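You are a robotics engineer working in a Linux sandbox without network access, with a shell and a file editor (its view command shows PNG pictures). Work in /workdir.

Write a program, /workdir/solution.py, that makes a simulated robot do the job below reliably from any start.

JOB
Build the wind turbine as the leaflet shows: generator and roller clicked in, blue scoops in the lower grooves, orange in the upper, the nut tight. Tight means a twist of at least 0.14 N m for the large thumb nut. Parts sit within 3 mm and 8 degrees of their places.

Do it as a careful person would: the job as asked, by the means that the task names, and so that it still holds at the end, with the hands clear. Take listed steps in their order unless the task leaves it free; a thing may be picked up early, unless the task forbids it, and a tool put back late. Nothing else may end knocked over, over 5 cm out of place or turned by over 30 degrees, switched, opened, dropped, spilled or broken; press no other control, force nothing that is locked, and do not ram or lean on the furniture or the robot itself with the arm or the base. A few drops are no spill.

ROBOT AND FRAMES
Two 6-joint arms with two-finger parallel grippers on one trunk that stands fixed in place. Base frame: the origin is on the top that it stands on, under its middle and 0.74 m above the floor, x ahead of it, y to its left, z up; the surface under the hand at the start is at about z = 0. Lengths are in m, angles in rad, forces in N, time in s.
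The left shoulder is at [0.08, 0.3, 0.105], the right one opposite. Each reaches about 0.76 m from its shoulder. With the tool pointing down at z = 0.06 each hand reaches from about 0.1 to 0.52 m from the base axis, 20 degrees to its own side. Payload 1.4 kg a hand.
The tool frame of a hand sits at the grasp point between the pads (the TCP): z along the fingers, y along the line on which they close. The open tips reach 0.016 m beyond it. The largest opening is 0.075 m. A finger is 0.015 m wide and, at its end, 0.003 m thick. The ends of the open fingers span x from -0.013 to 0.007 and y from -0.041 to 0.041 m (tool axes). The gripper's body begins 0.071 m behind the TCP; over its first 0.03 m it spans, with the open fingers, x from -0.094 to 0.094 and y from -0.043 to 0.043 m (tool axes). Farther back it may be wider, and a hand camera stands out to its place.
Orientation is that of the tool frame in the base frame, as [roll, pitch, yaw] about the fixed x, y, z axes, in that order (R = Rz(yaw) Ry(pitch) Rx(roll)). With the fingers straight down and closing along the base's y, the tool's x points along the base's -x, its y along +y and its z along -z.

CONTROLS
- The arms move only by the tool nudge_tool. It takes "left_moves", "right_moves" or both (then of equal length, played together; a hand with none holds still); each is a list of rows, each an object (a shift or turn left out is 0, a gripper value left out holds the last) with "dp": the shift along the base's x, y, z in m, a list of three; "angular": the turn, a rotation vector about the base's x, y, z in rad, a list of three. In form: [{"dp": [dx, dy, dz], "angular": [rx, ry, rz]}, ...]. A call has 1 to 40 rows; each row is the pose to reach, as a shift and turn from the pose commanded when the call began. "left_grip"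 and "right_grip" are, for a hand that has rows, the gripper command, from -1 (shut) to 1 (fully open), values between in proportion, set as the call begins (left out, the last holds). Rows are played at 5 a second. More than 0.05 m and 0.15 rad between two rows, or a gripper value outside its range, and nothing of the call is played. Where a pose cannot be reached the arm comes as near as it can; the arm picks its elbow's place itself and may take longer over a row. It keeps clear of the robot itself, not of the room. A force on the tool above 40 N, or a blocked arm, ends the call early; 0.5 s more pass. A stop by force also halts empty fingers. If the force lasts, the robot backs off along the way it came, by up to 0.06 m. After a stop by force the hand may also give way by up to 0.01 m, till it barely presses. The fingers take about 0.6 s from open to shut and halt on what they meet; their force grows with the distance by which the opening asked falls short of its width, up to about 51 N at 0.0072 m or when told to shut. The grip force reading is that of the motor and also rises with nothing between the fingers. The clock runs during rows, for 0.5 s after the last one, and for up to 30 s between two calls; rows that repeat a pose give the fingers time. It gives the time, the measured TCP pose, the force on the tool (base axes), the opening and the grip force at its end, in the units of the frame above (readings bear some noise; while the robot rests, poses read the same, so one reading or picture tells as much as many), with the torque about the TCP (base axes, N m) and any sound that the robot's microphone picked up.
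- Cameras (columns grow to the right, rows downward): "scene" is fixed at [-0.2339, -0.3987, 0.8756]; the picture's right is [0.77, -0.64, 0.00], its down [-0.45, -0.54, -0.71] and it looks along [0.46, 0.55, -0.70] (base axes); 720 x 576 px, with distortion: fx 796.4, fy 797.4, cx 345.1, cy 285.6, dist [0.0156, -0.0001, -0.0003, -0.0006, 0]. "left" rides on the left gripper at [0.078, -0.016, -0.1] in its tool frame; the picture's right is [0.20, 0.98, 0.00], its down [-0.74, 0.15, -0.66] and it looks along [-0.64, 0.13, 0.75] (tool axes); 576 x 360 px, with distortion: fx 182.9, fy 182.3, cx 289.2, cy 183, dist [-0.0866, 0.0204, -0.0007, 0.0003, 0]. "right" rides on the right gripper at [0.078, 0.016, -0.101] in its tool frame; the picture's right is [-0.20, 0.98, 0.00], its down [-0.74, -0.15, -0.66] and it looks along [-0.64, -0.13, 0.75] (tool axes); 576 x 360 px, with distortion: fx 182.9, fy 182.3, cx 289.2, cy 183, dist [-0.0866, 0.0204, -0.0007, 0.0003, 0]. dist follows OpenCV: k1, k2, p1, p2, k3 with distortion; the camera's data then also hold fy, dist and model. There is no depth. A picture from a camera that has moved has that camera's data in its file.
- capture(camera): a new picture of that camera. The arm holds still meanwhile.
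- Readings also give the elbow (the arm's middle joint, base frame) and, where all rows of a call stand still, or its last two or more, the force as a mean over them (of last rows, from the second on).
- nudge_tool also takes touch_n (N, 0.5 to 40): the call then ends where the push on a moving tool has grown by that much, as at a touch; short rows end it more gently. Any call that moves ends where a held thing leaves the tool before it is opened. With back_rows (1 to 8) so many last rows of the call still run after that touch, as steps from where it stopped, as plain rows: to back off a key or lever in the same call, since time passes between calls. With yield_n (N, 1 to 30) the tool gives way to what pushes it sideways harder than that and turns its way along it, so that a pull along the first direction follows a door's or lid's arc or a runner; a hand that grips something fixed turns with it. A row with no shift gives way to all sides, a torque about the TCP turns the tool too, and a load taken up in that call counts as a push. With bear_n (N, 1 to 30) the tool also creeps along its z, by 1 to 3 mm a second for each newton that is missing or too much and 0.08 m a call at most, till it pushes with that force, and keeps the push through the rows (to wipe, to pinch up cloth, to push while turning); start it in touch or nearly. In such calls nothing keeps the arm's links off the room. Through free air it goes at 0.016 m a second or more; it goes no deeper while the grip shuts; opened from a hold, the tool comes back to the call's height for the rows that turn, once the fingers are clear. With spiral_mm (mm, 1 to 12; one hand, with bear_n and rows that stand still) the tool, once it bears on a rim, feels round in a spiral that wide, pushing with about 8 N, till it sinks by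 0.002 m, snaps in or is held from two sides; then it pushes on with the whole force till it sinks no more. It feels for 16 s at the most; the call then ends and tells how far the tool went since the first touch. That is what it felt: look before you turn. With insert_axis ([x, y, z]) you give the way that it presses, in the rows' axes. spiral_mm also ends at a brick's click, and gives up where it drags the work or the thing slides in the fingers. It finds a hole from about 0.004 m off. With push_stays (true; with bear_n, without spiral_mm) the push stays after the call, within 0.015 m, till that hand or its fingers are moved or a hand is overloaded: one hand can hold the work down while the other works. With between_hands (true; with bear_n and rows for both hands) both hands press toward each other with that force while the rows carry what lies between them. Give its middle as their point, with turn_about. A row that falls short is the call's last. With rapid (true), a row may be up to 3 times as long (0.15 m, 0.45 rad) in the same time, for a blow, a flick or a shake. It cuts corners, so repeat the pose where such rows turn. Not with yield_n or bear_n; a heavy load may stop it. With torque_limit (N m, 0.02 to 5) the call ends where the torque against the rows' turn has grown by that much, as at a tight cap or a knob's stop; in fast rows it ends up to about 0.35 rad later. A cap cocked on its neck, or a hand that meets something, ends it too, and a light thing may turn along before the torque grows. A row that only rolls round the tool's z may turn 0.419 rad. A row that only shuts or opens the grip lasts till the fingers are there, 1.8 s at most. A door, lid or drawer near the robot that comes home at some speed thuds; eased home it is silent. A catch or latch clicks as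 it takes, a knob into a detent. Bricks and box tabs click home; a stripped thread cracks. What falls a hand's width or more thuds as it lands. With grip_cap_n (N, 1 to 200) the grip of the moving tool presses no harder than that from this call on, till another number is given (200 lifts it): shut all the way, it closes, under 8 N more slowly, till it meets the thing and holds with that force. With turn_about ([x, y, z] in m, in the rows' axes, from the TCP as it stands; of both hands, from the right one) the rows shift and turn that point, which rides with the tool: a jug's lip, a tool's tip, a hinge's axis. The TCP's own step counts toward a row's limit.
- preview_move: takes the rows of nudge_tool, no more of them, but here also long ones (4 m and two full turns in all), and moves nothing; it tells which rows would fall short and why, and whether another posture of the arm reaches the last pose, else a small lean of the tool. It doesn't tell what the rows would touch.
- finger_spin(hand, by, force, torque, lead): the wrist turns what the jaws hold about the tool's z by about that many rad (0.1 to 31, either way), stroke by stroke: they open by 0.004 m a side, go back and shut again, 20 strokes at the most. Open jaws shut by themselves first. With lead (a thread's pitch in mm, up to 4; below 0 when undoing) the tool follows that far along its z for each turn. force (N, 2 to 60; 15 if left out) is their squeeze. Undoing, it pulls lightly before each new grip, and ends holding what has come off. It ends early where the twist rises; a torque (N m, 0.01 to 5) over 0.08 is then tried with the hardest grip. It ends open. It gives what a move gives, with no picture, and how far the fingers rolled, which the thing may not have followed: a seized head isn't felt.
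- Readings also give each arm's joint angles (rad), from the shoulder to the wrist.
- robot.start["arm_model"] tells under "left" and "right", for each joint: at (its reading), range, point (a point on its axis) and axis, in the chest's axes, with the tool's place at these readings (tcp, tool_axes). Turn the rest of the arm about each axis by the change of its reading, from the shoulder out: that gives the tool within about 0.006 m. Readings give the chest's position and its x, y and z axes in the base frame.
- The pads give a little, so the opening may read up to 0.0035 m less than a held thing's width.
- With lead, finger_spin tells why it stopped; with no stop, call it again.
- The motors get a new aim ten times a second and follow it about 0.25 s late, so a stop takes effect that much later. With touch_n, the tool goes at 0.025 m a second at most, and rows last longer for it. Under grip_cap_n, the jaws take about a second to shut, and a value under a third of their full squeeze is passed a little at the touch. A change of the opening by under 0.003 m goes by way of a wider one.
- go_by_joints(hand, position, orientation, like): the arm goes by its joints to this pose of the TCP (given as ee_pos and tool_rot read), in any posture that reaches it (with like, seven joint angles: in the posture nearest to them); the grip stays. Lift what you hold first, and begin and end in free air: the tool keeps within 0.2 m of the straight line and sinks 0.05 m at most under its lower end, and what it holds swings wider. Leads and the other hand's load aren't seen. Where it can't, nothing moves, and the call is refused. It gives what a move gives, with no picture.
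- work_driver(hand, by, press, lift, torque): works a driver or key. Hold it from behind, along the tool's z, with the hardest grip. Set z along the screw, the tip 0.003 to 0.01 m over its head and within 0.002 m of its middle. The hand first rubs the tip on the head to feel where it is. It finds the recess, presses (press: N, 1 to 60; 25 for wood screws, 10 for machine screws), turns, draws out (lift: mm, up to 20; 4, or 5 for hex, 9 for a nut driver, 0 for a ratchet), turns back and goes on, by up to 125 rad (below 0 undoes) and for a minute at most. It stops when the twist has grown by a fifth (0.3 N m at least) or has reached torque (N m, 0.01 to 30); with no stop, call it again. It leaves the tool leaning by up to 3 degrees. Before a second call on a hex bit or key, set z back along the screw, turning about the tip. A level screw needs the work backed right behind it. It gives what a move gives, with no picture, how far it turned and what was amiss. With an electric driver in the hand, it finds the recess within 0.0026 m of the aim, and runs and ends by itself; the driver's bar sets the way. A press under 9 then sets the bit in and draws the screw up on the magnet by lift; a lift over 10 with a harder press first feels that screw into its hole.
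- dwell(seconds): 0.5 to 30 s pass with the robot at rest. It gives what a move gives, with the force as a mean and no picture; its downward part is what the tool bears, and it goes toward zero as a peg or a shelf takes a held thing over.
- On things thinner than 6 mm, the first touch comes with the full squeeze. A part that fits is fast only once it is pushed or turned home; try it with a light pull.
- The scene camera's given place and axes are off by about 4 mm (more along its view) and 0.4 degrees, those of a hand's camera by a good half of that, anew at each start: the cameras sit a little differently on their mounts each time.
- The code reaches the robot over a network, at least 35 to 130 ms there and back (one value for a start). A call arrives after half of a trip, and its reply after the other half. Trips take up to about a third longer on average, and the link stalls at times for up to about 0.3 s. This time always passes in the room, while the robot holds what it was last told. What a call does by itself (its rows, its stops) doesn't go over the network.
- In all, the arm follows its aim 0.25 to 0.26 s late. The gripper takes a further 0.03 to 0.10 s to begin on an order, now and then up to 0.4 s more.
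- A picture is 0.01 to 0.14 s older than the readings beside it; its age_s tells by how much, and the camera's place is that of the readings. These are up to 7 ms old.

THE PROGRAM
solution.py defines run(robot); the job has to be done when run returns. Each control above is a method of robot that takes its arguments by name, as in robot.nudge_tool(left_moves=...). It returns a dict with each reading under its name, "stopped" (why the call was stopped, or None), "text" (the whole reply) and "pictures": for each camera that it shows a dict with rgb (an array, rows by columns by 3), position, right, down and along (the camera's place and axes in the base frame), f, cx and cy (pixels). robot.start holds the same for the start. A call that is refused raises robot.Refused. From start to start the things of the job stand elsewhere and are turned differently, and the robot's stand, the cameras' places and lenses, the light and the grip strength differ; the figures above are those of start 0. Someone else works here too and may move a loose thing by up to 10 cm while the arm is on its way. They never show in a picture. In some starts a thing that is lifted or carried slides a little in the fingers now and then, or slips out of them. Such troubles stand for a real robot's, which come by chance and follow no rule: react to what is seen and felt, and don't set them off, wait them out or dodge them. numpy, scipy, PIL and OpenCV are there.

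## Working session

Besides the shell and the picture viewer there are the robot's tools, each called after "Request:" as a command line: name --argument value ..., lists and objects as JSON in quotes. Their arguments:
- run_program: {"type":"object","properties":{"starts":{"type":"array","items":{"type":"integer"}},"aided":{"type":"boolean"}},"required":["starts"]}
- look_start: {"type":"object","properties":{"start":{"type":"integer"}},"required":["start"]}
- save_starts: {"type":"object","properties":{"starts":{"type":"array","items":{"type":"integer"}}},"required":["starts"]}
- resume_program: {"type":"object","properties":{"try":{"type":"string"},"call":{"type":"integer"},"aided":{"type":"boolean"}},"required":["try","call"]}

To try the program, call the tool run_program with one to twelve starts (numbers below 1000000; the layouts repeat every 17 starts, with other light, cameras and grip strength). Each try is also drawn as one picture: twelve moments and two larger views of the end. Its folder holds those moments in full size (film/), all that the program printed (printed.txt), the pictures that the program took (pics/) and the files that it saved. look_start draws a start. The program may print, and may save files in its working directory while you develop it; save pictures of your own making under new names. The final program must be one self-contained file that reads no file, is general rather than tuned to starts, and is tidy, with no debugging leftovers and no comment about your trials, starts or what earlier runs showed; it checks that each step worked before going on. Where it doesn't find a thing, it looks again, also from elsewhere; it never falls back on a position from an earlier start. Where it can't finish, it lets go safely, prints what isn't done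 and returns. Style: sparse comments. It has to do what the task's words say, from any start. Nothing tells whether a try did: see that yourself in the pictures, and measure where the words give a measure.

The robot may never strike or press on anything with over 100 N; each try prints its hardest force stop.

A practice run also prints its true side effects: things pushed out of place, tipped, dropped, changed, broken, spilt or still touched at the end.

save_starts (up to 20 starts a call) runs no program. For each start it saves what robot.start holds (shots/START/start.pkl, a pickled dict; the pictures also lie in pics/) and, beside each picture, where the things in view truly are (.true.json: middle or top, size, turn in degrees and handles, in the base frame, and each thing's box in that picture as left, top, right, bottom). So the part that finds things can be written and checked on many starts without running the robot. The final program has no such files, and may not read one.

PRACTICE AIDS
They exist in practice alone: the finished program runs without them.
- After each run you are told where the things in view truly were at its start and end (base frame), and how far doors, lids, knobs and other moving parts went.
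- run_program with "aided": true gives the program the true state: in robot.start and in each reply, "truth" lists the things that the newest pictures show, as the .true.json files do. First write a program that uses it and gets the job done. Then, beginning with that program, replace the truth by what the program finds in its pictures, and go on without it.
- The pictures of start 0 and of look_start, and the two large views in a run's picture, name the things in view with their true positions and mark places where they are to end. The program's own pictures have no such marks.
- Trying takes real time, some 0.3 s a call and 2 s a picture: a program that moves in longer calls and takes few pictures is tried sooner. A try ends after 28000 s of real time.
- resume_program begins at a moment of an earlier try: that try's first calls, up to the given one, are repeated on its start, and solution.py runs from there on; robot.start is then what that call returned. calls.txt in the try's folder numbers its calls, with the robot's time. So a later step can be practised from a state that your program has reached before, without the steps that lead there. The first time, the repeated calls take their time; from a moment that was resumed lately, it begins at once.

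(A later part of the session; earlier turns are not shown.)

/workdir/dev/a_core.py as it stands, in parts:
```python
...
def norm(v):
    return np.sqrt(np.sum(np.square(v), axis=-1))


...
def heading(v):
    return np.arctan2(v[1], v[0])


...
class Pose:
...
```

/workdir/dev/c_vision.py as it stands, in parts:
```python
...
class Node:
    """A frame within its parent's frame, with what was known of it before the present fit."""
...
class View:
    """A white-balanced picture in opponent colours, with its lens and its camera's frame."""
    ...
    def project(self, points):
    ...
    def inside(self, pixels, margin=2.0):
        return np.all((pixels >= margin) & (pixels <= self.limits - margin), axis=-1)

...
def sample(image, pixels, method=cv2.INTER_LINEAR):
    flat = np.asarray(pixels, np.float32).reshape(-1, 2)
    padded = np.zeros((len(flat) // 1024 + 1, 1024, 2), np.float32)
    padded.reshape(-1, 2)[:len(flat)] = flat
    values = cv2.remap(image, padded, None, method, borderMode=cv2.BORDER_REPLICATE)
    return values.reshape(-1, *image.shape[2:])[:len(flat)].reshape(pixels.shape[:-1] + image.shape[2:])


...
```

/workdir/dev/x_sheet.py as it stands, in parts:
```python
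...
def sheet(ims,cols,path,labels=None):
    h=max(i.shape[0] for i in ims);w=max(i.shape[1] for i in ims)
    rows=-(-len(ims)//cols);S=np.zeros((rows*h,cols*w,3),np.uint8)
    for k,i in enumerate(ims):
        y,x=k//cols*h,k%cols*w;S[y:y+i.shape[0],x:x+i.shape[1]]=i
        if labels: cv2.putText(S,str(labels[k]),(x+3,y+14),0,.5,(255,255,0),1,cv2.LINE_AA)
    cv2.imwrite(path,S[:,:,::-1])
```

```bash
cd /workdir; cat dev/b_shapes.py dev/c_vision.py
```

```text
from a_core import *


# ------------------------------------------------------------------ shapes

COLOURS = {
    'table': (140, 140, 140), 'pine': (52, 92, 70), 'green': (45, 120, 50), 'blue': (40, 70, 145),
    'orange': (180, 92, 35), 'yellow': (210, 172, 42), 'red': (150, 35, 30), 'black': (38, 38, 38),
    'white': (190, 190, 190), 'slate': (105, 122, 145), 'steel': (130, 130, 130), 'brass': (140, 120, 70),
    'finger': (55, 55, 55), 'hole': (45, 45, 45),
}
PAINT = {name: i for i, name in enumerate(COLOURS)}
OPPONENT = np.array([[1 / 3, 1 / 3, 1 / 3], [0.7071, -0.7071, 0], [0.4082, 0.4082, -0.8165]], np.float32)
SHADES = np.array(list(COLOURS.values())) @ OPPONENT.T


class Round:
    """Upright cylinder, tube or half tube (mm). Its edges: T top, B bottom, t and b inner, S sides, E ends."""

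    def __init__(self, paint, radius, z0, z1, edges='', bore=0.0, at=(0, 0), facing=None):
        self.paint, self.edges, self.facing = PAINT[paint], edges, facing
        self.radius, self.bore, self.z0, self.z1 = radius * MM, bore * MM, z0 * MM, z1 * MM
        self.at = np.array([at[0], at[1], 0]) * MM
        self.corners = self.at + np.array([[-self.radius, -self.radius, self.z0], [self.radius, self.radius, self.z1]])

    def covers(self, x, y):
        return True if self.facing is None else x * np.cos(self.facing) + y * np.sin(self.facing) >= 0

    def depth(self, eye, rays):
        ex, ey, ez = eye - self.at
        dx, dy, dz = rays.T
        a, b = dx * dx + dy * dy + 1e-12, ex * dx + ey * dy
        t = ((self.z1 if ez > self.z0 else self.z0) - ez) / (dz + 1e-12)
        x, y = ex + t * dx, ey + t * dy
        rr = x * x + y * y
        best = np.where((rr <= self.radius ** 2) & (rr >= self.bore ** 2) & (t > 0) & self.covers(x, y), t, np.inf)
        for r in (self.radius, self.bore) if self.bore else (self.radius,):
            disc = b * b - a * (ex * ex + ey * ey - r * r)
            root = np.sqrt(np.abs(disc))
            for sign in (-1, 1) if self.bore else (-1,):
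                t = (sign * root - b) / a
                z = ez + t * dz
                hit = (disc > 0) & (t > 0) & (t < best) & (z >= self.z0) & (z <= self.z1)
                best = np.where(hit & self.covers(ex + t * dx, ey + t * dy), t, best)
        return best

    def curves(self, eye, step):
        """Edges as (points, tangents, directions out of the solid)."""
        span = 2 * np.pi if self.facing is None else np.pi
        for key, r, z, out, up in (('T', self.radius, self.z1, 1, 1), ('B', self.radius, self.z0, 1, 0),
                                   ('t', self.bore, self.z1, -1, 1), ('b', self.bore, self.z0, -1, 0)):
            if key in self.edges:
                a = (self.facing or 0) + span * (spread(r * span, step, 10) - 0.5)
                yield self.at + polar(a, r, z), polar(a + np.pi / 2), polar(a, out, up)
        posts = []
        away = np.hypot(*(eye - self.at)[:2])
        if 'S' in self.edges and away > self.radius:
            for a in heading(eye - self.at) + np.arccos(self.radius / away) * np.array([-1, 1]):
                if self.covers(np.cos(a), np.sin(a)):
                    posts.append((polar(a, self.radius), polar(a)))
        if 'E' in self.edges:
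            for a in self.facing + np.array([-np.pi, np.pi]) / 2:
                posts += [(polar(a, r), polar(a, out) - polar(self.facing))
                          for r, out in ((self.radius, 1), (self.bore, -1))]
        for foot, out in posts:
            yield straight(self.at + foot + self.z0 * UP, self.at + foot + self.z1 * UP, out, step)


class Block:
    """Convex solid given by its corners (mm)."""

    def __init__(self, paint, corners, edges=False):
        self.paint, self.corners, self.edges = PAINT[paint], np.array(list(corners)) * MM, edges
        self.planes = np.unique(ConvexHull(self.corners).equations.round(7), axis=0)

    def depth(self, eye, rays):
        rate = rays @ self.planes[:, :3].T + 1e-12
        t = -(self.planes[:, :3] @ eye + self.planes[:, 3]) / rate
        enter, leave = np.where(rate < 0, t, -np.inf).max(1), np.where(rate > 0, t, np.inf).min(1)
        return np.where((enter < leave) & (enter > 0), enter, np.inf)

    def curves(self, eye, step):
        for a, b in itertools.combinations(self.corners if self.edges else (), 2):
            if np.count_nonzero(a - b) == 1:
                yield straight(a, b, np.sign(np.round(a + b - 2 * self.corners.mean(0), 6)), step)


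def spread(length, step, least):
    n = int(np.clip(length / step, least, 70))
    return (np.arange(n) + 0.5) / n


def straight(a, b, out, step):
    s = spread(norm(b - a), step, 1)[:, None]
    return a + s * (b - a), np.tile(unit(b - a), (len(s), 1)), np.tile(out, (len(s), 1))


def box(paint, xs, ys, zs, edges=False):
    return Block(paint, itertools.product(xs, ys, zs), edges)


class Shape:
    def __init__(self, *solids):
        self.solids = solids
        corners = np.vstack([s.corners for s in solids])
        self.middle = (corners.min(0) + corners.max(0)) / 2
        self.size = norm(corners - self.middle).max()
        self.radius, self.height = corners[:, 0].max(), corners[:, 2].max()


DIM = dict(
    bx0=-54.3, bx1=84.3, by=49.4, bz=15.2, boss_r=8, boss_z=36, shaft_r=3.95, shaft_z=195, sock_x=35, sock_r=17, sock_b=14.5,
    sock_z=20, led_x=69.5, led_y=-34, led_r=2.4, led_z=24,
    gen_r=13.6, gen_z=23.1, gen_foot=2, col_r=3.4, col_z=24.5, pin_r=1.2, pin_z=35,
    rol_r=6.7, rol_z=11.8, rol_h=1.7,
    bea_r=11, bea_z=8, seal_o=9.1, seal_i=6.3, bea_h=4.3,
    whe_r=27.9, whe_z=8.7, whe_y=25.1, whe_yz=8.9, whe_hub=9, whe_top=12.9, whe_h=4,
    pla_r=52, pla_z=2.9, hub_r=9, hub_z=56, pla_h=4, gro_c=30, gro_a=0, gro_z=8, gro_o=20, gro_i=14,
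    sco_r=17.9, sco_i=16.1, sco_z=52,
    dis_r=52, dis_z=2.4, dis_hub=9, dis_top=14, dis_h=3.9,
    nut_r=14.6, nut_z=14.5, nut_h=4, bz0=1.2, sco_0=.9, rol_0=1, whe_0=.7, pla_0=2.5, dis_0=1.4, nut_0=3)


def make_shapes(D):
    d = type('D', (), D)
    def scoop(paint):
        return Shape(Round(paint, d.sco_r, d.sco_0, d.sco_z, 'TBtbSE', d.sco_i, facing=0))
    return {
        'base': Shape(box('pine', (d.bx0, d.bx1), (-d.by, d.by), (d.bz0, d.bz), True), Round('pine', d.boss_r, d.bz, d.boss_z),
                      Round('steel', d.shaft_r, d.boss_z, d.shaft_z, 'ST'),
                      Round('pine', d.sock_r, d.bz, d.sock_z, '', d.sock_b, (d.sock_x, 0)),
                      Round('red', d.led_r, d.bz, d.led_z, 'S', at=(d.led_x, d.led_y))),
        'generator': Shape(Round('black', d.gen_r - .1, 0, d.gen_foot), Round('slate', d.gen_r, d.gen_foot, d.gen_z, 'TBS'),
                           Round('brass', d.col_r, d.gen_z, d.col_z, 'TB'), Round('steel', d.pin_r, d.col_z, d.pin_z)),
        'roller': Shape(Round('red', d.rol_r, d.rol_0, d.rol_z, 'TBS'), Round('hole', d.rol_h, 1, d.rol_z + .05, 'T')),
        'bearing': Shape(Round('steel', d.bea_r, 0, d.bea_z), Round('black', d.seal_o, 1, d.bea_z + .05, 'Tt', d.seal_i),
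                         Round('hole', d.bea_h, 1, d.bea_z + .05)),
        'wheel': Shape(Round('black', d.whe_r, d.whe_0, d.whe_z, 'TBS'), Round('yellow', d.whe_y, 1, d.whe_yz, 'T'),
                       Round('yellow', d.whe_hub, 1, d.whe_top), Round('hole', d.whe_h, 1, d.whe_top + .05, 'T')),
        'plate': Shape(Round('white', d.pla_r, d.pla_0, d.pla_z, 'TB'), Round('white', d.hub_r, 0, d.hub_z, 'TS'),
                       Round('hole', d.pla_h, 1, d.hub_z + .05, 'T')),
        'blue': scoop('blue'), 'orange': scoop('orange'),
        'disc': Shape(Round('green', d.dis_r, d.dis_0, d.dis_z, 'TB'), Round('green', d.dis_hub, 0, d.dis_top, 'TS'),
                      Round('hole', d.dis_h, 1, d.dis_top + .05, 'T')),
        'nut': Shape(Round('black', d.nut_r, d.nut_0, d.nut_z, 'TBS')),
    }


SHAPES = make_shapes(DIM)
FINGER_TIP = [(x, y, z) for z, back, thick in ((14.5, -7, 2.5), (-15, -29, 8)) for x in (back, 7) for y in (0, thick)]
FINGER_ROOT = FINGER_TIP[4:] + [(x, y, z) for z in (-52, -72) for x in (-58, 7) for y in (2, 24)]
FINGERS = [Shape(*(Block('finger', np.array(part) * (1, side, 1)) for part in (FINGER_TIP, FINGER_ROOT)))
           for side in (1, -1)]
PALM = Shape(box('finger', (-94, 8), (-45, 45), (-95, -64)), Round('finger', 30, -220, -95, at=(-44, 0)))
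from b_shapes import *


# ------------------------------------------------------------------ vision

class Node:
    """A frame within its parent's frame, with what was known of it before the present fit."""

    def __init__(self, pose, cov=None, parent=None, shape=None):
        self.parent, self.shape = parent, shape
        self.assume(pose, cov)

    def assume(self, pose, cov):
        self.pose = self.prior = pose
        self.cov = self.prior_cov = cov

    @property
    def world(self):
        return self.parent.world @ self.pose if self.parent else self.pose

    def chain(self):
        return [self] + (self.parent.chain() if self.parent else [])


def doubt(xy, z=0.01, lean=0.01, yaw=0.01):
    """Covariance of a pose from standard deviations in mm and degrees."""
    return np.diag(np.square([xy * MM, xy * MM, z * MM, lean * DEG, lean * DEG, yaw * DEG]))


def camera_pose(picture):
    u, _, vt = np.linalg.svd(np.array([picture['right'], picture['down'], picture['along']]).T)
    return Pose(picture['position'], u @ vt)


class View:
    """A white-balanced picture in opponent colours, with its lens and its camera's frame."""

    def __init__(self, picture, node):
        self.node = node
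        self.focal = np.array([picture['f'], picture.get('fy', picture['f'])])
        self.centre = np.array([picture['cx'], picture['cy']])
        self.dist = np.array(picture.get('dist', np.zeros(5)), float)
        rgb = np.asarray(picture['rgb'], np.float32)
        coarse = cv2.resize(rgb, None, fx=0.125, fy=0.125, interpolation=cv2.INTER_AREA).reshape(-1, 3)
        coarse = coarse[coarse.mean(1) >= 0.7 * np.percentile(coarse.mean(1), 70)]
        tint = np.median(coarse / (coarse.mean(1, keepdims=True) + 1e-3), axis=0)
        self.image = cv2.transform(rgb, OPPONENT * np.float32(140 / np.median(coarse.mean(1)) / tint))
        self.limits = np.array(rgb.shape[1::-1]) - 1

    def project(self, points):
        q = self.node.world.local(points)
        z = np.maximum(q[..., 2], 0.3 * norm(q) + 1e-9)
        x, y = q[..., 0] / z, q[..., 1] / z
        k1, k2, p1, p2, k3 = self.dist
        rr = x * x + y * y
        k = 1 + rr * (k1 + rr * (k2 + rr * k3))
        return np.stack([x * k + 2 * p1 * x * y + p2 * (rr + 2 * x * x),
                         y * k + p1 * (rr + 2 * y * y) + 2 * p2 * x * y], -1) * self.focal + self.centre

    def rays(self, pixels):
        flat = cv2.undistortPointsIter(((pixels - self.centre) / self.focal).reshape(-1, 1, 2), np.eye(3), self.dist,
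                                       None, None, (cv2.TERM_CRITERIA_COUNT, 12, 0))[:, 0]
        return unit(np.c_[flat, np.ones(len(flat))]) @ self.node.world.R.T

    def inside(self, pixels, margin=2.0):
        return np.all((pixels >= margin) & (pixels <= self.limits - margin), axis=-1)

    def scale(self, point):
        """Length that one pixel covers at this point."""
        return max(self.node.world.local(point)[2], 0.03) / self.focal[0]


def sample(image, pixels, method=cv2.INTER_LINEAR):
    flat = np.asarray(pixels, np.float32).reshape(-1, 2)
    padded = np.zeros((len(flat) // 1024 + 1, 1024, 2), np.float32)
    padded.reshape(-1, 2)[:len(flat)] = flat
    values = cv2.remap(image, padded, None, method, borderMode=cv2.BORDER_REPLICATE)
    return values.reshape(-1, *image.shape[2:])[:len(flat)].reshape(pixels.shape[:-1] + image.shape[2:])


def cast(things, eye, rays):
    """Distance to the first of the things that each ray meets, and the paint there."""
    depth, paint = np.full(len(rays), np.inf), np.zeros(len(rays), int)
    for thing in things:
        pose = thing.world
        middle = pose(thing.shape.middle) - eye
        along = np.maximum(rays @ middle, 0)
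        near = np.flatnonzero(middle @ middle - along ** 2 < thing.shape.size ** 2)
        own_eye, own_rays = pose.local(eye), rays[near] @ pose.R
        for solid in thing.shape.solids if len(near) else ():
            t = solid.depth(own_eye, own_rays)
            closer = t < depth[near]
            depth[near[closer]], paint[near[closer]] = t[closer], solid.paint
    return depth, paint


class Outline:
    """The visible edges of a thing in a view, each with the likeliest steps in colour across it."""

    def __init__(self, view, thing, scene, reach):
        self.view, self.thing, self.count, self.found = view, thing, 0, 0
        pose, eye = thing.world, view.node.world.p
        step = 3 * view.scale(pose(thing.shape.middle))
        curves = [c for solid in thing.shape.solids for c in solid.curves(pose.local(eye), step)]
        points, tangents, outs = (np.vstack(part) for part in zip(*curves))
        pixels = view.project(pose(points))
        keep = np.flatnonzero(view.inside(pixels, 3))
        sight = pose(points[keep] + 0.2 * MM * outs[keep]) - eye
        keep = keep[cast(scene, eye, unit(sight))[0] > norm(sight) - 0.1 * MM]
        if not len(keep):
            return
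        pixels = pixels[keep]
        along = unit(view.project(pose(points[keep] + 0.1 * MM * tangents[keep])) - pixels)
        across = along[:, ::-1] * (1, -1)
        paints = cast(scene, eye, view.rays(np.vstack([pixels - across, pixels + across])))[1].reshape(2, -1)
        change = SHADES[paints[1]] - SHADES[paints[0]]
        coloured = norm(change[:, 1:]) > 20
        shiny = (paints == PAINT['steel']).any(0) & (np.abs(change[:, 0]) < 65) & ~coloured
        good = (paints[0] != paints[1]) & (coloured | shiny | (np.abs(change[:, 0]) > 30))
        good &= (paints != PAINT['finger']).all(0) | (thing.parent is not None)
        if not good.any():
            return
        change[shiny, 0] = 45
        probe = change * np.where(coloured[:, None], (0.01, 1, 1), (1, 0, 0))
        probe = (probe / np.maximum(np.sum(probe * change, 1, keepdims=True), 1))[good]
        self.index = keep[good]
        self.points, self.across, self.count = points[keep[good]], across[good], int(good.sum())
        offsets = np.arange(-reach - 1, reach + 1.01, 0.5)
        grid = pixels[good, None] + offsets[:, None] * self.across[:, None]
        strip = sample(view.image, grid + np.array([-1, 0, 1])[:, None, None, None] * along[good, None], cv2.INTER_CUBIC)
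        profile = np.einsum('nkc,nc->nk', strip.mean(0), probe)
        slope = (profile[:, 3:] + profile[:, 2:-1] - profile[:, 1:-2] - profile[:, :-3]) / 2
        slope = np.where(shiny[good, None], np.abs(slope), slope)
        before, here, after = slope[:, :-2], slope[:, 1:-1], slope[:, 2:]
        strength = np.where((here >= before) & (here > after) & (here > 0.06), here, 0)
        where = offsets[2:-3] + 0.25 + 0.25 * (after - before) / np.maximum(2 * here - before - after, 1e-6)
        best = np.argsort(-strength, axis=1)[:, :3]
        strength = np.take_along_axis(strength, best, 1)
        self.strength = strength / np.maximum(strength[:, :1], 0.2)
        self.steps = np.take_along_axis(where, best, 1) + np.sum(pixels[good] * self.across, 1, keepdims=True)

    def misfit(self, slack):
        """World points, their misses (pixels), weights, and the misses' gradients."""
        points = self.thing.world(self.points)
        seen = np.sum(self.view.project(points + 1e-5 * np.eye(4, 3)[:, None]) * self.across, -1)
        misses = seen[3][:, None] - self.steps
        trust = self.strength ** 2 / (1 + (misses / slack) ** 2) ** 2
        rows, pick = np.arange(self.count), trust.argmax(1)
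        self.miss, self.weight = misses[rows, pick], trust[rows, pick]
        self.found = int(np.sum((np.abs(self.miss) < 1.0) & (self.weight > 0)))
        return points, self.miss, self.weight, (seen[:3] - seen[3]).T / 1e-5


EDGE_NOISE = 0.5
OUTLINE_NOISE = 0.15


def normal_equations(outlines, free, slack):
    H, g = np.zeros((6 * len(free), 6 * len(free))), np.zeros(6 * len(free))
    for outline in outlines:
        points, miss, weight, gradient = outline.misfit(slack)
        columns, blocks = [], []
        moved, viewing = outline.thing.chain(), outline.view.node.chain()
        for i, node in enumerate(free):
            sign = (node in moved) - (node in viewing)
            if sign:
                axes = node.parent.world.R if node.parent else np.eye(3)
                blocks += [sign * gradient @ axes, sign * np.cross(points - node.world.p, gradient) @ axes]
                columns += range(6 * i, 6 * i + 6)
        J = np.hstack(blocks + [miss[:, None], outline.across])
        A = J.T @ (J * weight[:, None]) / EDGE_NOISE ** 2
        # A whole outline may lie a little off in its picture; that shift is eliminated here.
        A = A[:-2, :-2] - A[:-2, -2:] @ np.linalg.solve(A[-2:, -2:] + np.eye(2) / OUTLINE_NOISE ** 2, A[-2:, :-2])
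        H[np.ix_(columns, columns)] += A[:-1, :-1]
        g[columns] += A[:-1, -1]
    return H, g


def fit(sightings, free, reaches=(6, 3, 2)):
    """Moves the free frames till the outlines match. A sighting is (view, things to match, things in view)."""
    outlines = []
    for reach in reaches:
        outlines = [Outline(view, thing, scene, reach) for view, things, scene in sightings for thing in things]
        outlines = [o for o in outlines if o.count]
        for slack in (0.7, 0.45, 0.3):
            H, g = normal_equations(outlines, free, max(slack * reach, 0.9))
            for i, node in enumerate(free):
                own, firmness = slice(6 * i, 6 * i + 6), np.linalg.inv(node.prior_cov)
                H[own, own] += firmness
                g[own] += firmness @ node.pose.minus(node.prior)
            cov = np.linalg.inv(H)
            for i, (node, step) in enumerate(zip(free, (-cov @ g).reshape(-1, 6))):
                node.pose, node.cov = node.pose.plus(step), cov[6 * i:6 * i + 6, 6 * i:6 * i + 6]
    return outlines


def gripper_nodes(tool, gap):
    return [Node(Pose((0, side * gap / 2, 0)), parent=tool, shape=shape)
            for side, shape in zip((1, -1, 0), FINGERS + [PALM])]
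```

```bash
cd /workdir; cat dev/x_probe.py dev/x_util.py dev/x_sheet.py dev/x_ba.py; cat solution.py; cat tmp/t3.py; cat tmp/t7.py
```

```text
import sys, pickle, time
sys.path.insert(0,'/workdir/dev')
from a_core import *
np.set_printoptions(precision=2,suppress=True,linewidth=200)
class A:
    def __init__(s,robot,hand,log):
        s.robot=robot;s.hand=hand;s.log=log;s.take(robot.start);s.cmd=s.read
    def take(s,r):
        s.r=r;s.read=Pose(r[s.hand+'_ee_pos'],Rotation.from_euler('xyz',r[s.hand+'_tool_rot']).as_matrix());s.F=np.array(r[s.hand+'_contact_force'])
    def rows(s,poses,grip=None,**k):
        rows=[]
        for p in poses:
            d=p.minus(s.cmd);rows.append({'dp':d[:3].tolist(),'angular':d[3:].tolist()})
        k[s.hand+'_moves']=rows
        if grip is not None:k[s.hand+'_grip']=grip
        r=s.robot.nudge_tool(**k);s.take(r);s.cmd=poses[-1]
        if r['stopped']:print('STOP',r['stopped'])
        return r
    def go(s,T,still=0,**k):
        q0=inverse(s.hand,s.cmd);q1=inverse(s.hand,T)
        if joint_room(q1)<0.0: print('unreachable',T.p,q1);return False
        n=1
        while True:
            ps=[forward(s.hand,q0+(q1-q0)*i/n)[0] for i in range(n+1)]
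            ds=np.array([b.minus(a) for a,b in zip(ps,ps[1:])])
            if norm(ds[:,:3]).max()<0.04 and norm(ds[:,3:]).max()<0.14:break
            n+=1
        s.rows(ps[1:]+[ps[-1]]*still,**k);return True
    def show(s,tag=''):
        e=s.read.minus(s.cmd);print(tag,'t',s.r['time'],'p',s.read.p*1000,'err',e[:3]*1000,e[3:]/DEG,'dq',(inverse(s.hand,s.read)-inverse(s.hand,s.cmd))*1000,'F',s.F,s.r[s.hand+'_wrist_torque'])
    def snap(s,cam=None,tag=''):
        cam=cam or s.hand
        r=s.robot.capture(camera=cam);s.log.append(dict(cam=cam,pic=r['pictures'][cam],read={k:v for k,v in s.r.items() if k!='pictures'},truth=r.get('truth'),tag=tag))
def T(x,y,z,yaw,tilt): return Pose((x,y,z),hand_rotation(yaw*DEG,tilt*DEG))
import sys,pickle,time
sys.path.insert(0,'/workdir/dev')
from c_vision import *
from x_sheet import sheet
np.set_printoptions(precision=2,suppress=True,linewidth=200)
KIND={'ball bearing':'bearing','drive wheel':'wheel','rotor plate':'plate','blue scoop':'blue','orange scoop':'orange','rotor disc':'disc','generator':'generator','drive roller':'roller','large thumb nut':'nut'}
def true_pose(t):
    k=KIND[t['name']];yaw=t['yaw']*DEG;p=np.array([*t['centre'][:2],t['foot_top_z'][0]])
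    if k in('blue','orange'):
        yaw+=np.pi/2;p=p-polar(yaw,.009)
    return upright(p,yaw)
def true_nodes(truth):
    out=[]
    for t in truth:
        if t['name'] in KIND:
            k=KIND[t['name']];n=Node(true_pose(t),doubt(.3,yaw=.3),shape=SHAPES[k]);n.kind=k;out.append(n)
    return out
def read_pose(r,h): return Pose(r[h+'_ee_pos'],Rotation.from_euler('xyz',r[h+'_tool_rot']).as_matrix())
def rgb_of(view): return np.clip(cv2.transform(view.image,np.linalg.inv(OPPONENT)),0,255).astype(np.uint8)
def overlay(view,outlines,z=2,crop=None):
    im=rgb_of(view);x0=y0=0
    if crop is not None:
        x0,y0,x1,y1=[int(v) for v in crop];x0=max(x0,0);y0=max(y0,0);im=im[y0:y1,x0:x1]
    im=cv2.resize(im,None,fx=z,fy=z,interpolation=cv2.INTER_CUBIC)
    for o in outlines:
        if o.view is not view or not o.count: continue
        pts,miss,w,_=o.misfit(1)
        for p,m,ww in zip((view.project(pts)-(x0,y0)+.5)*z-.5,miss,w):
            if abs(p).max()<1e4: cv2.circle(im,(int(p[0]*16),int(p[1]*16)),12,(0,255,0) if abs(m)<1 and ww>0 else (255,0,255),-1,cv2.LINE_AA,4)
    return im
import cv2,numpy as np
def sheet(ims,cols,path,labels=None):
    h=max(i.shape[0] for i in ims);w=max(i.shape[1] for i in ims)
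    rows=-(-len(ims)//cols);S=np.zeros((rows*h,cols*w,3),np.uint8)
    for k,i in enumerate(ims):
        y,x=k//cols*h,k%cols*w;S[y:y+i.shape[0],x:x+i.shape[1]]=i
        if labels: cv2.putText(S,str(labels[k]),(x+3,y+14),0,.5,(255,255,0),1,cv2.LINE_AA)
    cv2.imwrite(path,S[:,:,::-1])
from x_util import *
import b_shapes
PRE={'base':('bx','by','bz','boss','shaft','sock','led'),'generator':('gen','col','pin'),'roller':('rol',),'bearing':('bea','seal'),'wheel':('whe',),'plate':('pla','hub'),'blue':('sco',),'orange':('sco',),'disc':('dis',),'nut':('nut',)}
def pts_of(shape,o):
    pose=o.thing.world;eye=o.view.node.world.p;step=3*o.view.scale(pose(o.thing.shape.middle))
    return np.vstack([c[0] for s in shape.solids for c in s.curves(pose.local(eye),step)])
def bundle(sightings,free,things,D,iters=4,reach=2.5,fixed=('hub_z','dis_top','sco_z')):
    keys=[k for k in D if k not in fixed];D0=dict(D)
    for it in range(iters):
        S=make_shapes(D)
        for t in things:t.shape=S[t.kind]
        P={k:make_shapes({**D,k:D[k]+1e-4}) for k in keys}
        n=6*len(free)+len(keys)+1;H=np.zeros((n,n));g=np.zeros(n);tot=[];outs=[]
        for v,ts,sc in sightings:
            for t in ts:
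                o=Outline(v,t,sc,reach)
                if not o.count:continue
                outs.append(o)
                pts,miss,w,gr=o.misfit(1.0);cols=[];B=[]
                for i,nd in enumerate(free):
                    s=(nd in t.chain())-(nd in v.node.chain())
                    if s:
                        ax=nd.parent.world.R if nd.parent else np.eye(3)
                        B+=[s*gr@ax,s*np.cross(pts-nd.world.p,gr)@ax];cols+=range(6*i,6*i+6)
                p0=pts_of(t.shape,o)
                for j,k in enumerate(keys):
                    if k.startswith(PRE[t.kind]):
                        p1=pts_of(P[k][t.kind],o)
                        if len(p1)==len(p0):
                            B.append(np.sum(((p1-p0)[o.index]@t.world.R.T)*gr,1)[:,None]/1e-4);cols.append(6*len(free)+j)
                J=np.hstack(B);H[np.ix_(cols,cols)]+=J.T@(J*w[:,None])/.25;g[cols]+=J.T@(w*miss)/.25;tot+=list(miss[w>.3])
        for i,nd in enumerate(free):
            s=slice(6*i,6*i+6);f=np.linalg.inv(nd.prior_cov);H[s,s]+=f;g[s]+=f@nd.pose.minus(nd.prior)
        for j,k in enumerate(keys):H[6*len(free)+j,6*len(free)+j]+=1/4;g[6*len(free)+j]+=(D[k]-D0[k])/4
        H[-1,-1]+=1
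        C=np.linalg.inv(H);x=-C@g
        for i,nd in enumerate(free):nd.pose=nd.pose.plus(x[6*i:6*i+6]);nd.cov=C[6*i:6*i+6,6*i:6*i+6]
        for j,k in enumerate(keys):D[k]+=x[6*len(free)+j]
        print('iter',it,len(tot),np.std(tot))
    print(', '.join(f'{k}={D[k]:.2f}±{np.sqrt(C[6*len(free)+j,6*len(free)+j]):.2f}' for j,k in enumerate(keys) if C[6*len(free)+j,6*len(free)+j]<3))
    return outs
import sys
sys.path.insert(0,'/workdir/dev')
from x_probe import *
def run(robot):
    log=[];L=A(robot,'left',log);R=A(robot,'right',log)
    L.go(T(.16,.56,.3,65,40));L.go(T(.25,.1,.3,-45,40))
    for g in (1,-1):
        R.go(T(.25,-.08,.1,0,0),still=4,grip=g)
        L.go(T(.25,.02,.2,-90,35),still=4);L.snap(tag='side')
        L.go(T(.28,.02,.26,-90,40),still=4);L.snap(tag='side')
        R.go(T(.25,-.08,.1,-60,0),still=4)
        L.go(T(.2,.04,.2,-60,35),still=4);L.snap(tag='front')
        L.go(T(.25,.08,.2,-90,35),still=4)
        R.go(T(.25,-.08,.1,90,0),still=4)
        L.go(T(.25,.06,.2,-90,35),still=4);L.snap(tag='back')
        L.go(T(.25,.08,.2,-90,35),still=4)
    R.go(T(.25,-.25,.1,0,0),still=4)
    L.go(T(.25,.05,.06,-90,0),still=4)
    for g in (1,.6,.2,-.2,-.5,-.8,-.95,-1):
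        L.rows([L.cmd]*4,grip=g);L.snap(tag='own');print(g,L.r['left_finger_gap'],L.r['left_grip_force'])
    pickle.dump(log,open('log.pkl','wb'))
import sys;sys.path.insert(0,'dev')
from x_util import *
from scipy.optimize import least_squares
res,things,D=pickle.load(open(sys.argv[1],'rb'))
def grav(h,q):
    T,P,A=forward(h,q)
    ms=[(1.24,(P[1]+P[2])/2,1),(.85,(P[2]+P[3])/2,2),(.46,(P[3]+P[4]*3)/4+.04*A[4],3),(.35,P[4]+.036*T.R[:,2],4),(.65,T([-.044,0,-.09]),5)]
    return np.array([sum(np.cross(c-P[j],[0,0,-9.81*m])@A[j] for m,c,k in ms if k>=j) for j in range(6)])
for h in ('left','right'):
    rs=[r for r in res if r[1]==h]
    m0=Pose(np.mean([r[7] for r in rs],0),Rotation.from_matrix([r[8] for r in rs]).mean().as_matrix())
    qs=[inverse(h,Pose(r[2],r[3])) for r in rs];G=[grav(h,q) for q in qs]
    cams=[Pose(r[4],r[5])@Pose(r[7],r[8]) for r in rs]
    W=[np.linalg.cholesky(np.linalg.inv(r[6]*4+doubt(.15,.15,.05,.05))).T for r in rs]
    def errs(x):
        return np.array([(c@m0.plus(x[12:18]).inv()).minus(forward(h,q+x[:6]+x[6:12]*g)[0].shifted(x[18:21])) for q,g,c in zip(qs,G,cams)])
    for name,sg in (('offs',[.03]*6+[1e-6]*6+[.002]*3+[.005]*3+[1e-6]*3),('offs+grav',[.03]*6+[.01]*6+[.002]*3+[.005]*3+[1e-6]*3),('+shift',[.03]*6+[.01]*6+[.002]*3+[.005]*3+[.003]*3)):
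        sg=np.array(sg)
        s=least_squares(lambda y:np.r_[np.concatenate([w@e for w,e in zip(W,errs(y*sg))]),y],np.zeros(21),loss='soft_l1')
        x=s.x*sg;e=errs(x);sd=np.sqrt(np.diag(np.linalg.inv(s.jac.T@s.jac)))*sg
        print(h,name,round(s.cost),len(rs),'rms',e[:,:3].std(0)*1000,e[:,3:].std(0)/DEG);print('   off',x[:6]/DEG,'c',x[6:12]*1000,'mount',x[12:15]*1000,x[15:18]/DEG,x[18:]*1000)
        print('   sd ',sd[:6]/DEG,'c',sd[6:12]*1000,'mount',sd[12:15]*1000,sd[15:18]/DEG,sd[18:]*1000)
    print(np.std(G,0),np.mean(G,0))
    if len(sys.argv)>2:
      for r,q,g,ee in zip(rs,qs,G,e): print(r[0],ee[:3]*1000,np.linalg.solve(jacobian(h,q),ee)*1000,g)
import sys;sys.path.insert(0,'dev')
from x_util import *
import json
rs=[.12,.16,.2,.24,.28,.32,.36,.40,.45,.5,.55]
for dy in (0,45,90):
  print('yaw off',dy,'min tilt; r=',rs)
  for z in (.02,.06,.11,.17,.2,.22,.26):
    row=[]
    for r in rs:
        ok=[t for t in range(-30,80) if joint_room(inverse('left',Pose((.06+r,.3,z),hand_rotation(dy*DEG,t*DEG))))>0.0]
        row.append(f'{ok[0]:3d}..{ok[-1]:2d}' if ok else '   -   ')
    print(z,'\t',' '.join(row))
for i in range(17):
    d=pickle.load(open(f'shots/{i+17}/start.pkl','rb'));tr=json.load(open(f'shots/{i+17}/pics/000_scene.true.json'))['things']
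    things=true_nodes(tr);pic=d['pictures']['scene']
    cam=Node(camera_pose(pic),doubt(5,5,.5,.5));v=View(pic,cam);fit([(v,things,things)],[cam],(14,6,2))
    X,Y=np.meshgrid(np.arange(.15,.45,.002),np.arange(-.2,.7,.002),indexing='ij')
    im=sample(v.image,v.project(np.stack([X,Y,X*0+.013],-1)))
    hue=np.degrees(np.arctan2(im[...,2],im[...,1]))%360;m=((hue>160)&(hue<200)&(norm(im[...,1:])>.2*im[...,0])).astype(np.float32)
    s=cv2.blur(m,(70,50));k=np.unravel_index(s.argmax(),s.shape)
    base=Node(upright([X[k],Y[k]+.015,0],-np.pi/2),doubt(10,yaw=5),shape=SHAPES['base'])
    o=fit([(v,[base],things+[base])],[base],(10,4,2))
    print(i,base.pose.p*1000,round(base.pose.yaw/DEG,1),o[0].found/o[0].count,'r left',norm((base.pose.p-arm_root('left'))[:2]).round(3),'right',norm((base.pose.p-arm_root('right'))[:2]).round(3))
```

View /workdir/start0/pics/000_scene.png

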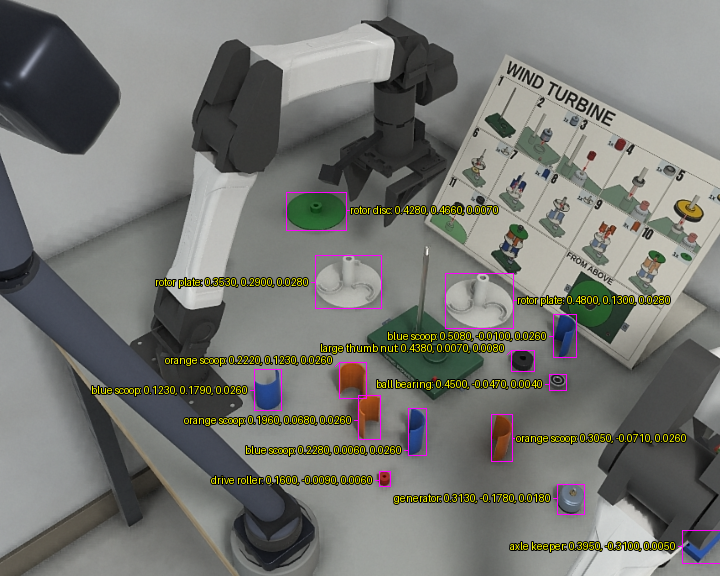

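```bash
cd /workdir; python3 -c "
import json
d=json.load(open('shots/0/pics/000_scene.true.json'))
for t in d['things']: print(t)
print({k:v for k,v in d.items() if k!='things'})
"; ls pics start0 start0/pics; ls runs/006_start3; cat tmp/t2.py
```

```text
{'name': 'ball bearing', 'centre': [0.45, -0.047, 0.004], 'size': [0.022, 0.022, 0.008], 'yaw': 93.0, 'tilt': 0, 'foot_top_z': [0.0, 0.008], 'box': [549, 374, 566, 390]}
{'name': 'rotor plate', 'centre': [0.353, 0.29, 0.028], 'size': [0.104, 0.104, 0.056], 'yaw': -89.0, 'tilt': 0, 'foot_top_z': [0.0, 0.056], 'box': [315, 255, 381, 308]}
{'name': 'blue scoop', 'centre': [0.123, 0.179, 0.026], 'size': [0.036, 0.018, 0.052], 'yaw': 180.0, 'tilt': 0, 'foot_top_z': [0.0, 0.052], 'box': [254, 369, 281, 410]}
{'name': 'blue scoop', 'centre': [0.508, -0.01, 0.026], 'size': [0.036, 0.018, 0.052], 'yaw': -128.0, 'tilt': 0, 'foot_top_z': [0.0, 0.052], 'box': [553, 314, 576, 357]}
{'name': 'blue scoop', 'centre': [0.228, 0.006, 0.026], 'size': [0.036, 0.018, 0.052], 'yaw': -135.0, 'tilt': 0, 'foot_top_z': [0.0, 0.052], 'box': [408, 408, 426, 455]}
{'name': 'rotor plate', 'centre': [0.48, 0.13, 0.028], 'size': [0.104, 0.104, 0.056], 'yaw': -90.0, 'tilt': 0, 'foot_top_z': [0.0, 0.056], 'box': [445, 273, 513, 328]}
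{'name': 'orange scoop', 'centre': [0.305, -0.071, 0.026], 'size': [0.036, 0.018, 0.052], 'yaw': -134.0, 'tilt': 0, 'foot_top_z': [0.0, 0.052], 'box': [491, 414, 512, 461]}
{'name': 'orange scoop', 'centre': [0.196, 0.068, 0.026], 'size': [0.036, 0.018, 0.052], 'yaw': 14.0, 'tilt': 0, 'foot_top_z': [0.0, 0.052], 'box': [358, 395, 380, 439]}
{'name': 'orange scoop', 'centre': [0.222, 0.123, 0.026], 'size': [0.036, 0.018, 0.052], 'yaw': -55.0, 'tilt': 0, 'foot_top_z': [0.0, 0.052], 'box': [339, 362, 366, 398]}
{'name': 'rotor disc', 'centre': [0.428, 0.466, 0.007], 'size': [0.104, 0.104, 0.014], 'yaw': -172.0, 'tilt': 0, 'foot_top_z': [0.0, 0.014], 'box': [286, 192, 346, 230]}
{'name': 'generator', 'centre': [0.313, -0.178, 0.018], 'size': [0.028, 0.028, 0.035], 'yaw': -62.0, 'tilt': 0, 'foot_top_z': [0.0, 0.035], 'box': [557, 484, 584, 514]}
{'name': 'drive roller', 'centre': [0.16, -0.009, 0.006], 'size': [0.014, 0.014, 0.012], 'yaw': -71.0, 'tilt': 0, 'foot_top_z': [0.0, 0.012], 'box': [379, 471, 390, 486]}
{'name': 'large thumb nut', 'centre': [0.438, 0.007, 0.008], 'size': [0.03, 0.03, 0.015], 'yaw': -77.0, 'tilt': 0, 'foot_top_z': [0.0, 0.015], 'box': [511, 350, 534, 371]}
{'name': 'axle keeper', 'centre': [0.395, -0.31, 0.005], 'size': [0.024, 0.056, 0.01], 'yaw': -90.0, 'tilt': 0, 'foot_top_z': [0.0, 0.01], 'box': [682, 530, 722, 563]}
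{'name': 'bumper', 'centre': [0.395, -0.255, 0.007], 'size': [0.014, 0.056, 0.014], 'yaw': -90.0, 'tilt': 0, 'foot_top_z': [0.0, 0.014]}
{'name': 'solar battery', 'centre': [0.471, -0.268, 0.011], 'size': [0.05, 0.014, 0.014], 'yaw': 90.0, 'tilt': 7, 'foot_top_z': [0.003, 0.019]}
{'time_s': 0.0}
pics:

start0:
pics

start0/pics:
000_left.json
000_left.png
000_right.json
000_right.png
000_scene.json
000_scene.png
calls.txt
film
film.png
log.pkl
pics
printed.txt
solution.py
import sys;sys.path.insert(0,'dev')
from x_ba import *
log=pickle.load(open('runs/006_start3/log.pkl','rb'))
tr={}
for e in log[1:70]:
    for t in e['truth']: tr[(t['name'],tuple(t['centre']))]=t
things=true_nodes(tr.values());print(len(things))
base=Node(upright([.2937,.0237,0],-np.pi/2),doubt(10,yaw=5),shape=SHAPES['base']);base.kind='base';things.append(base)
S=[];t0=time.time();idx=[]
for i in range(1,71):
    e=log[i];h=e['cam'];rp=read_pose(e['read'],h);cp=camera_pose(e['pic'])
    tool=Node(rp,doubt(8,8,3,3));c=Node(rp.inv()@cp,parent=tool);v=View(e['pic'],c)
    sc=things+gripper_nodes(tool,.075)
    o=fit([(v,things,sc)],[tool],(20,10,5,3,2))
    f=sum(x.found for x in o)/max(1,sum(x.count for x in o))
    if f<.6 or len(o)<3: print('bad',i,f,len(o));continue
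    S.append((v,things,sc));idx.append(i)
print(time.time()-t0)
D=dict(DIM)
outs=bundle(S,[s[0].node.parent for s in S]+things,things,D)
print(base.pose.p*1000,base.pose.yaw/DEG)
for t in things[:-1]: print(t.kind,t.pose.minus(t.prior)[[0,1,5]]*[1000,1000,57.3],end=';')
res=[]
for i,s in zip(idx,S):
    tool=s[0].node.parent;res.append((i,log[i]['cam'],tool.prior.p,tool.prior.R,tool.pose.p,tool.pose.R,tool.cov,s[0].node.pose.p,s[0].node.pose.R))
pickle.dump((res,[(t.kind,t.pose.p,t.pose.R) for t in things],D),open('tmp/ba3.pkl','wb'))
print()
for r in res[::3]:
    d=Pose(r[4],r[5]).minus(Pose(r[2],r[3]));print(r[0],r[1],d[:3]*1000,d[3:]/DEG,'tool axes',r[3].T@d[3:]/DEG,np.sqrt(np.diag(r[6]))[:3]*1000,r[7]*1000)
```

```bash
cd /workdir; cat > tmp/t9.py <<'E'
import sys;sys.path.insert(0,'dev')
from x_util import *
log=pickle.load(open('runs/006_start3/log.pkl','rb'))
res,things,D=pickle.load(open('tmp/ba3.pkl','rb'))
print([(k,p.round(3),round(heading(R[:,0])/DEG)) for k,p,R in things])
for kind,z,half in (('plate',.008,.058),('base',.02,.06)):
  ims=[];lab=[]
  for k,p,R in things:
    if k!=kind: continue
    P=Pose(p,R);c=[]
    for r in res:
        cam=Pose(r[4],r[5])@Pose(r[7],r[8]);v=View(log[r[0]]['pic'],Node(cam))
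        px=v.project(p)
        if v.inside(px,40) and px[1]<220: c.append((norm(cam.p-p),r[0],v))
    c.sort(key=lambda x:x[0])
    for d,i,v in c[:3 if kind=='plate' else 6]:
        g=np.arange(-half,half,.0003);X,Y=np.meshgrid(g,-g)
        ims.append(sample(np.asarray(log[i]['pic']['rgb']),v.project(P(np.stack([X+(.02 if kind=='base' else 0),Y,X*0+z],-1))),cv2.INTER_CUBIC));lab.append(f'{i} {d:.2f}')
  sheet(ims,3,f'tmp/{kind}.png',lab)
E
python3 tmp/t9.py
```

```text
[('bearing', array([ 0.4 , -0.17, -0.  ]), -41), ('wheel', array([0.14, 0.21, 0.  ]), 136), ('plate', array([ 0.36,  0.17, -0.  ]), 131), ('blue', array([0.1 , 0.13, 0.  ]), 177), ('blue', array([ 0.17, -0.15, -0.  ]), 115), ('blue', array([ 0.25, -0.12,  0.  ]), -55), ('plate', array([ 0.43,  0.  , -0.  ]), 94), ('orange', array([ 0.37, -0.1 ,  0.  ]), -32), ('orange', array([ 0.09, -0.04,  0.  ]), 57), ('orange', array([ 0.38, -0.26,  0.  ]), -78), ('disc', array([ 0.25,  0.34, -0.  ]), 22), ('generator', array([ 0.48, -0.26, -0.  ]), 86), ('roller', array([ 0.15, -0.07,  0.  ]), 120), ('nut', array([ 0.32, -0.12,  0.  ]), 35), ('base', array([0.29, 0.03, 0.  ]), -90)]
```

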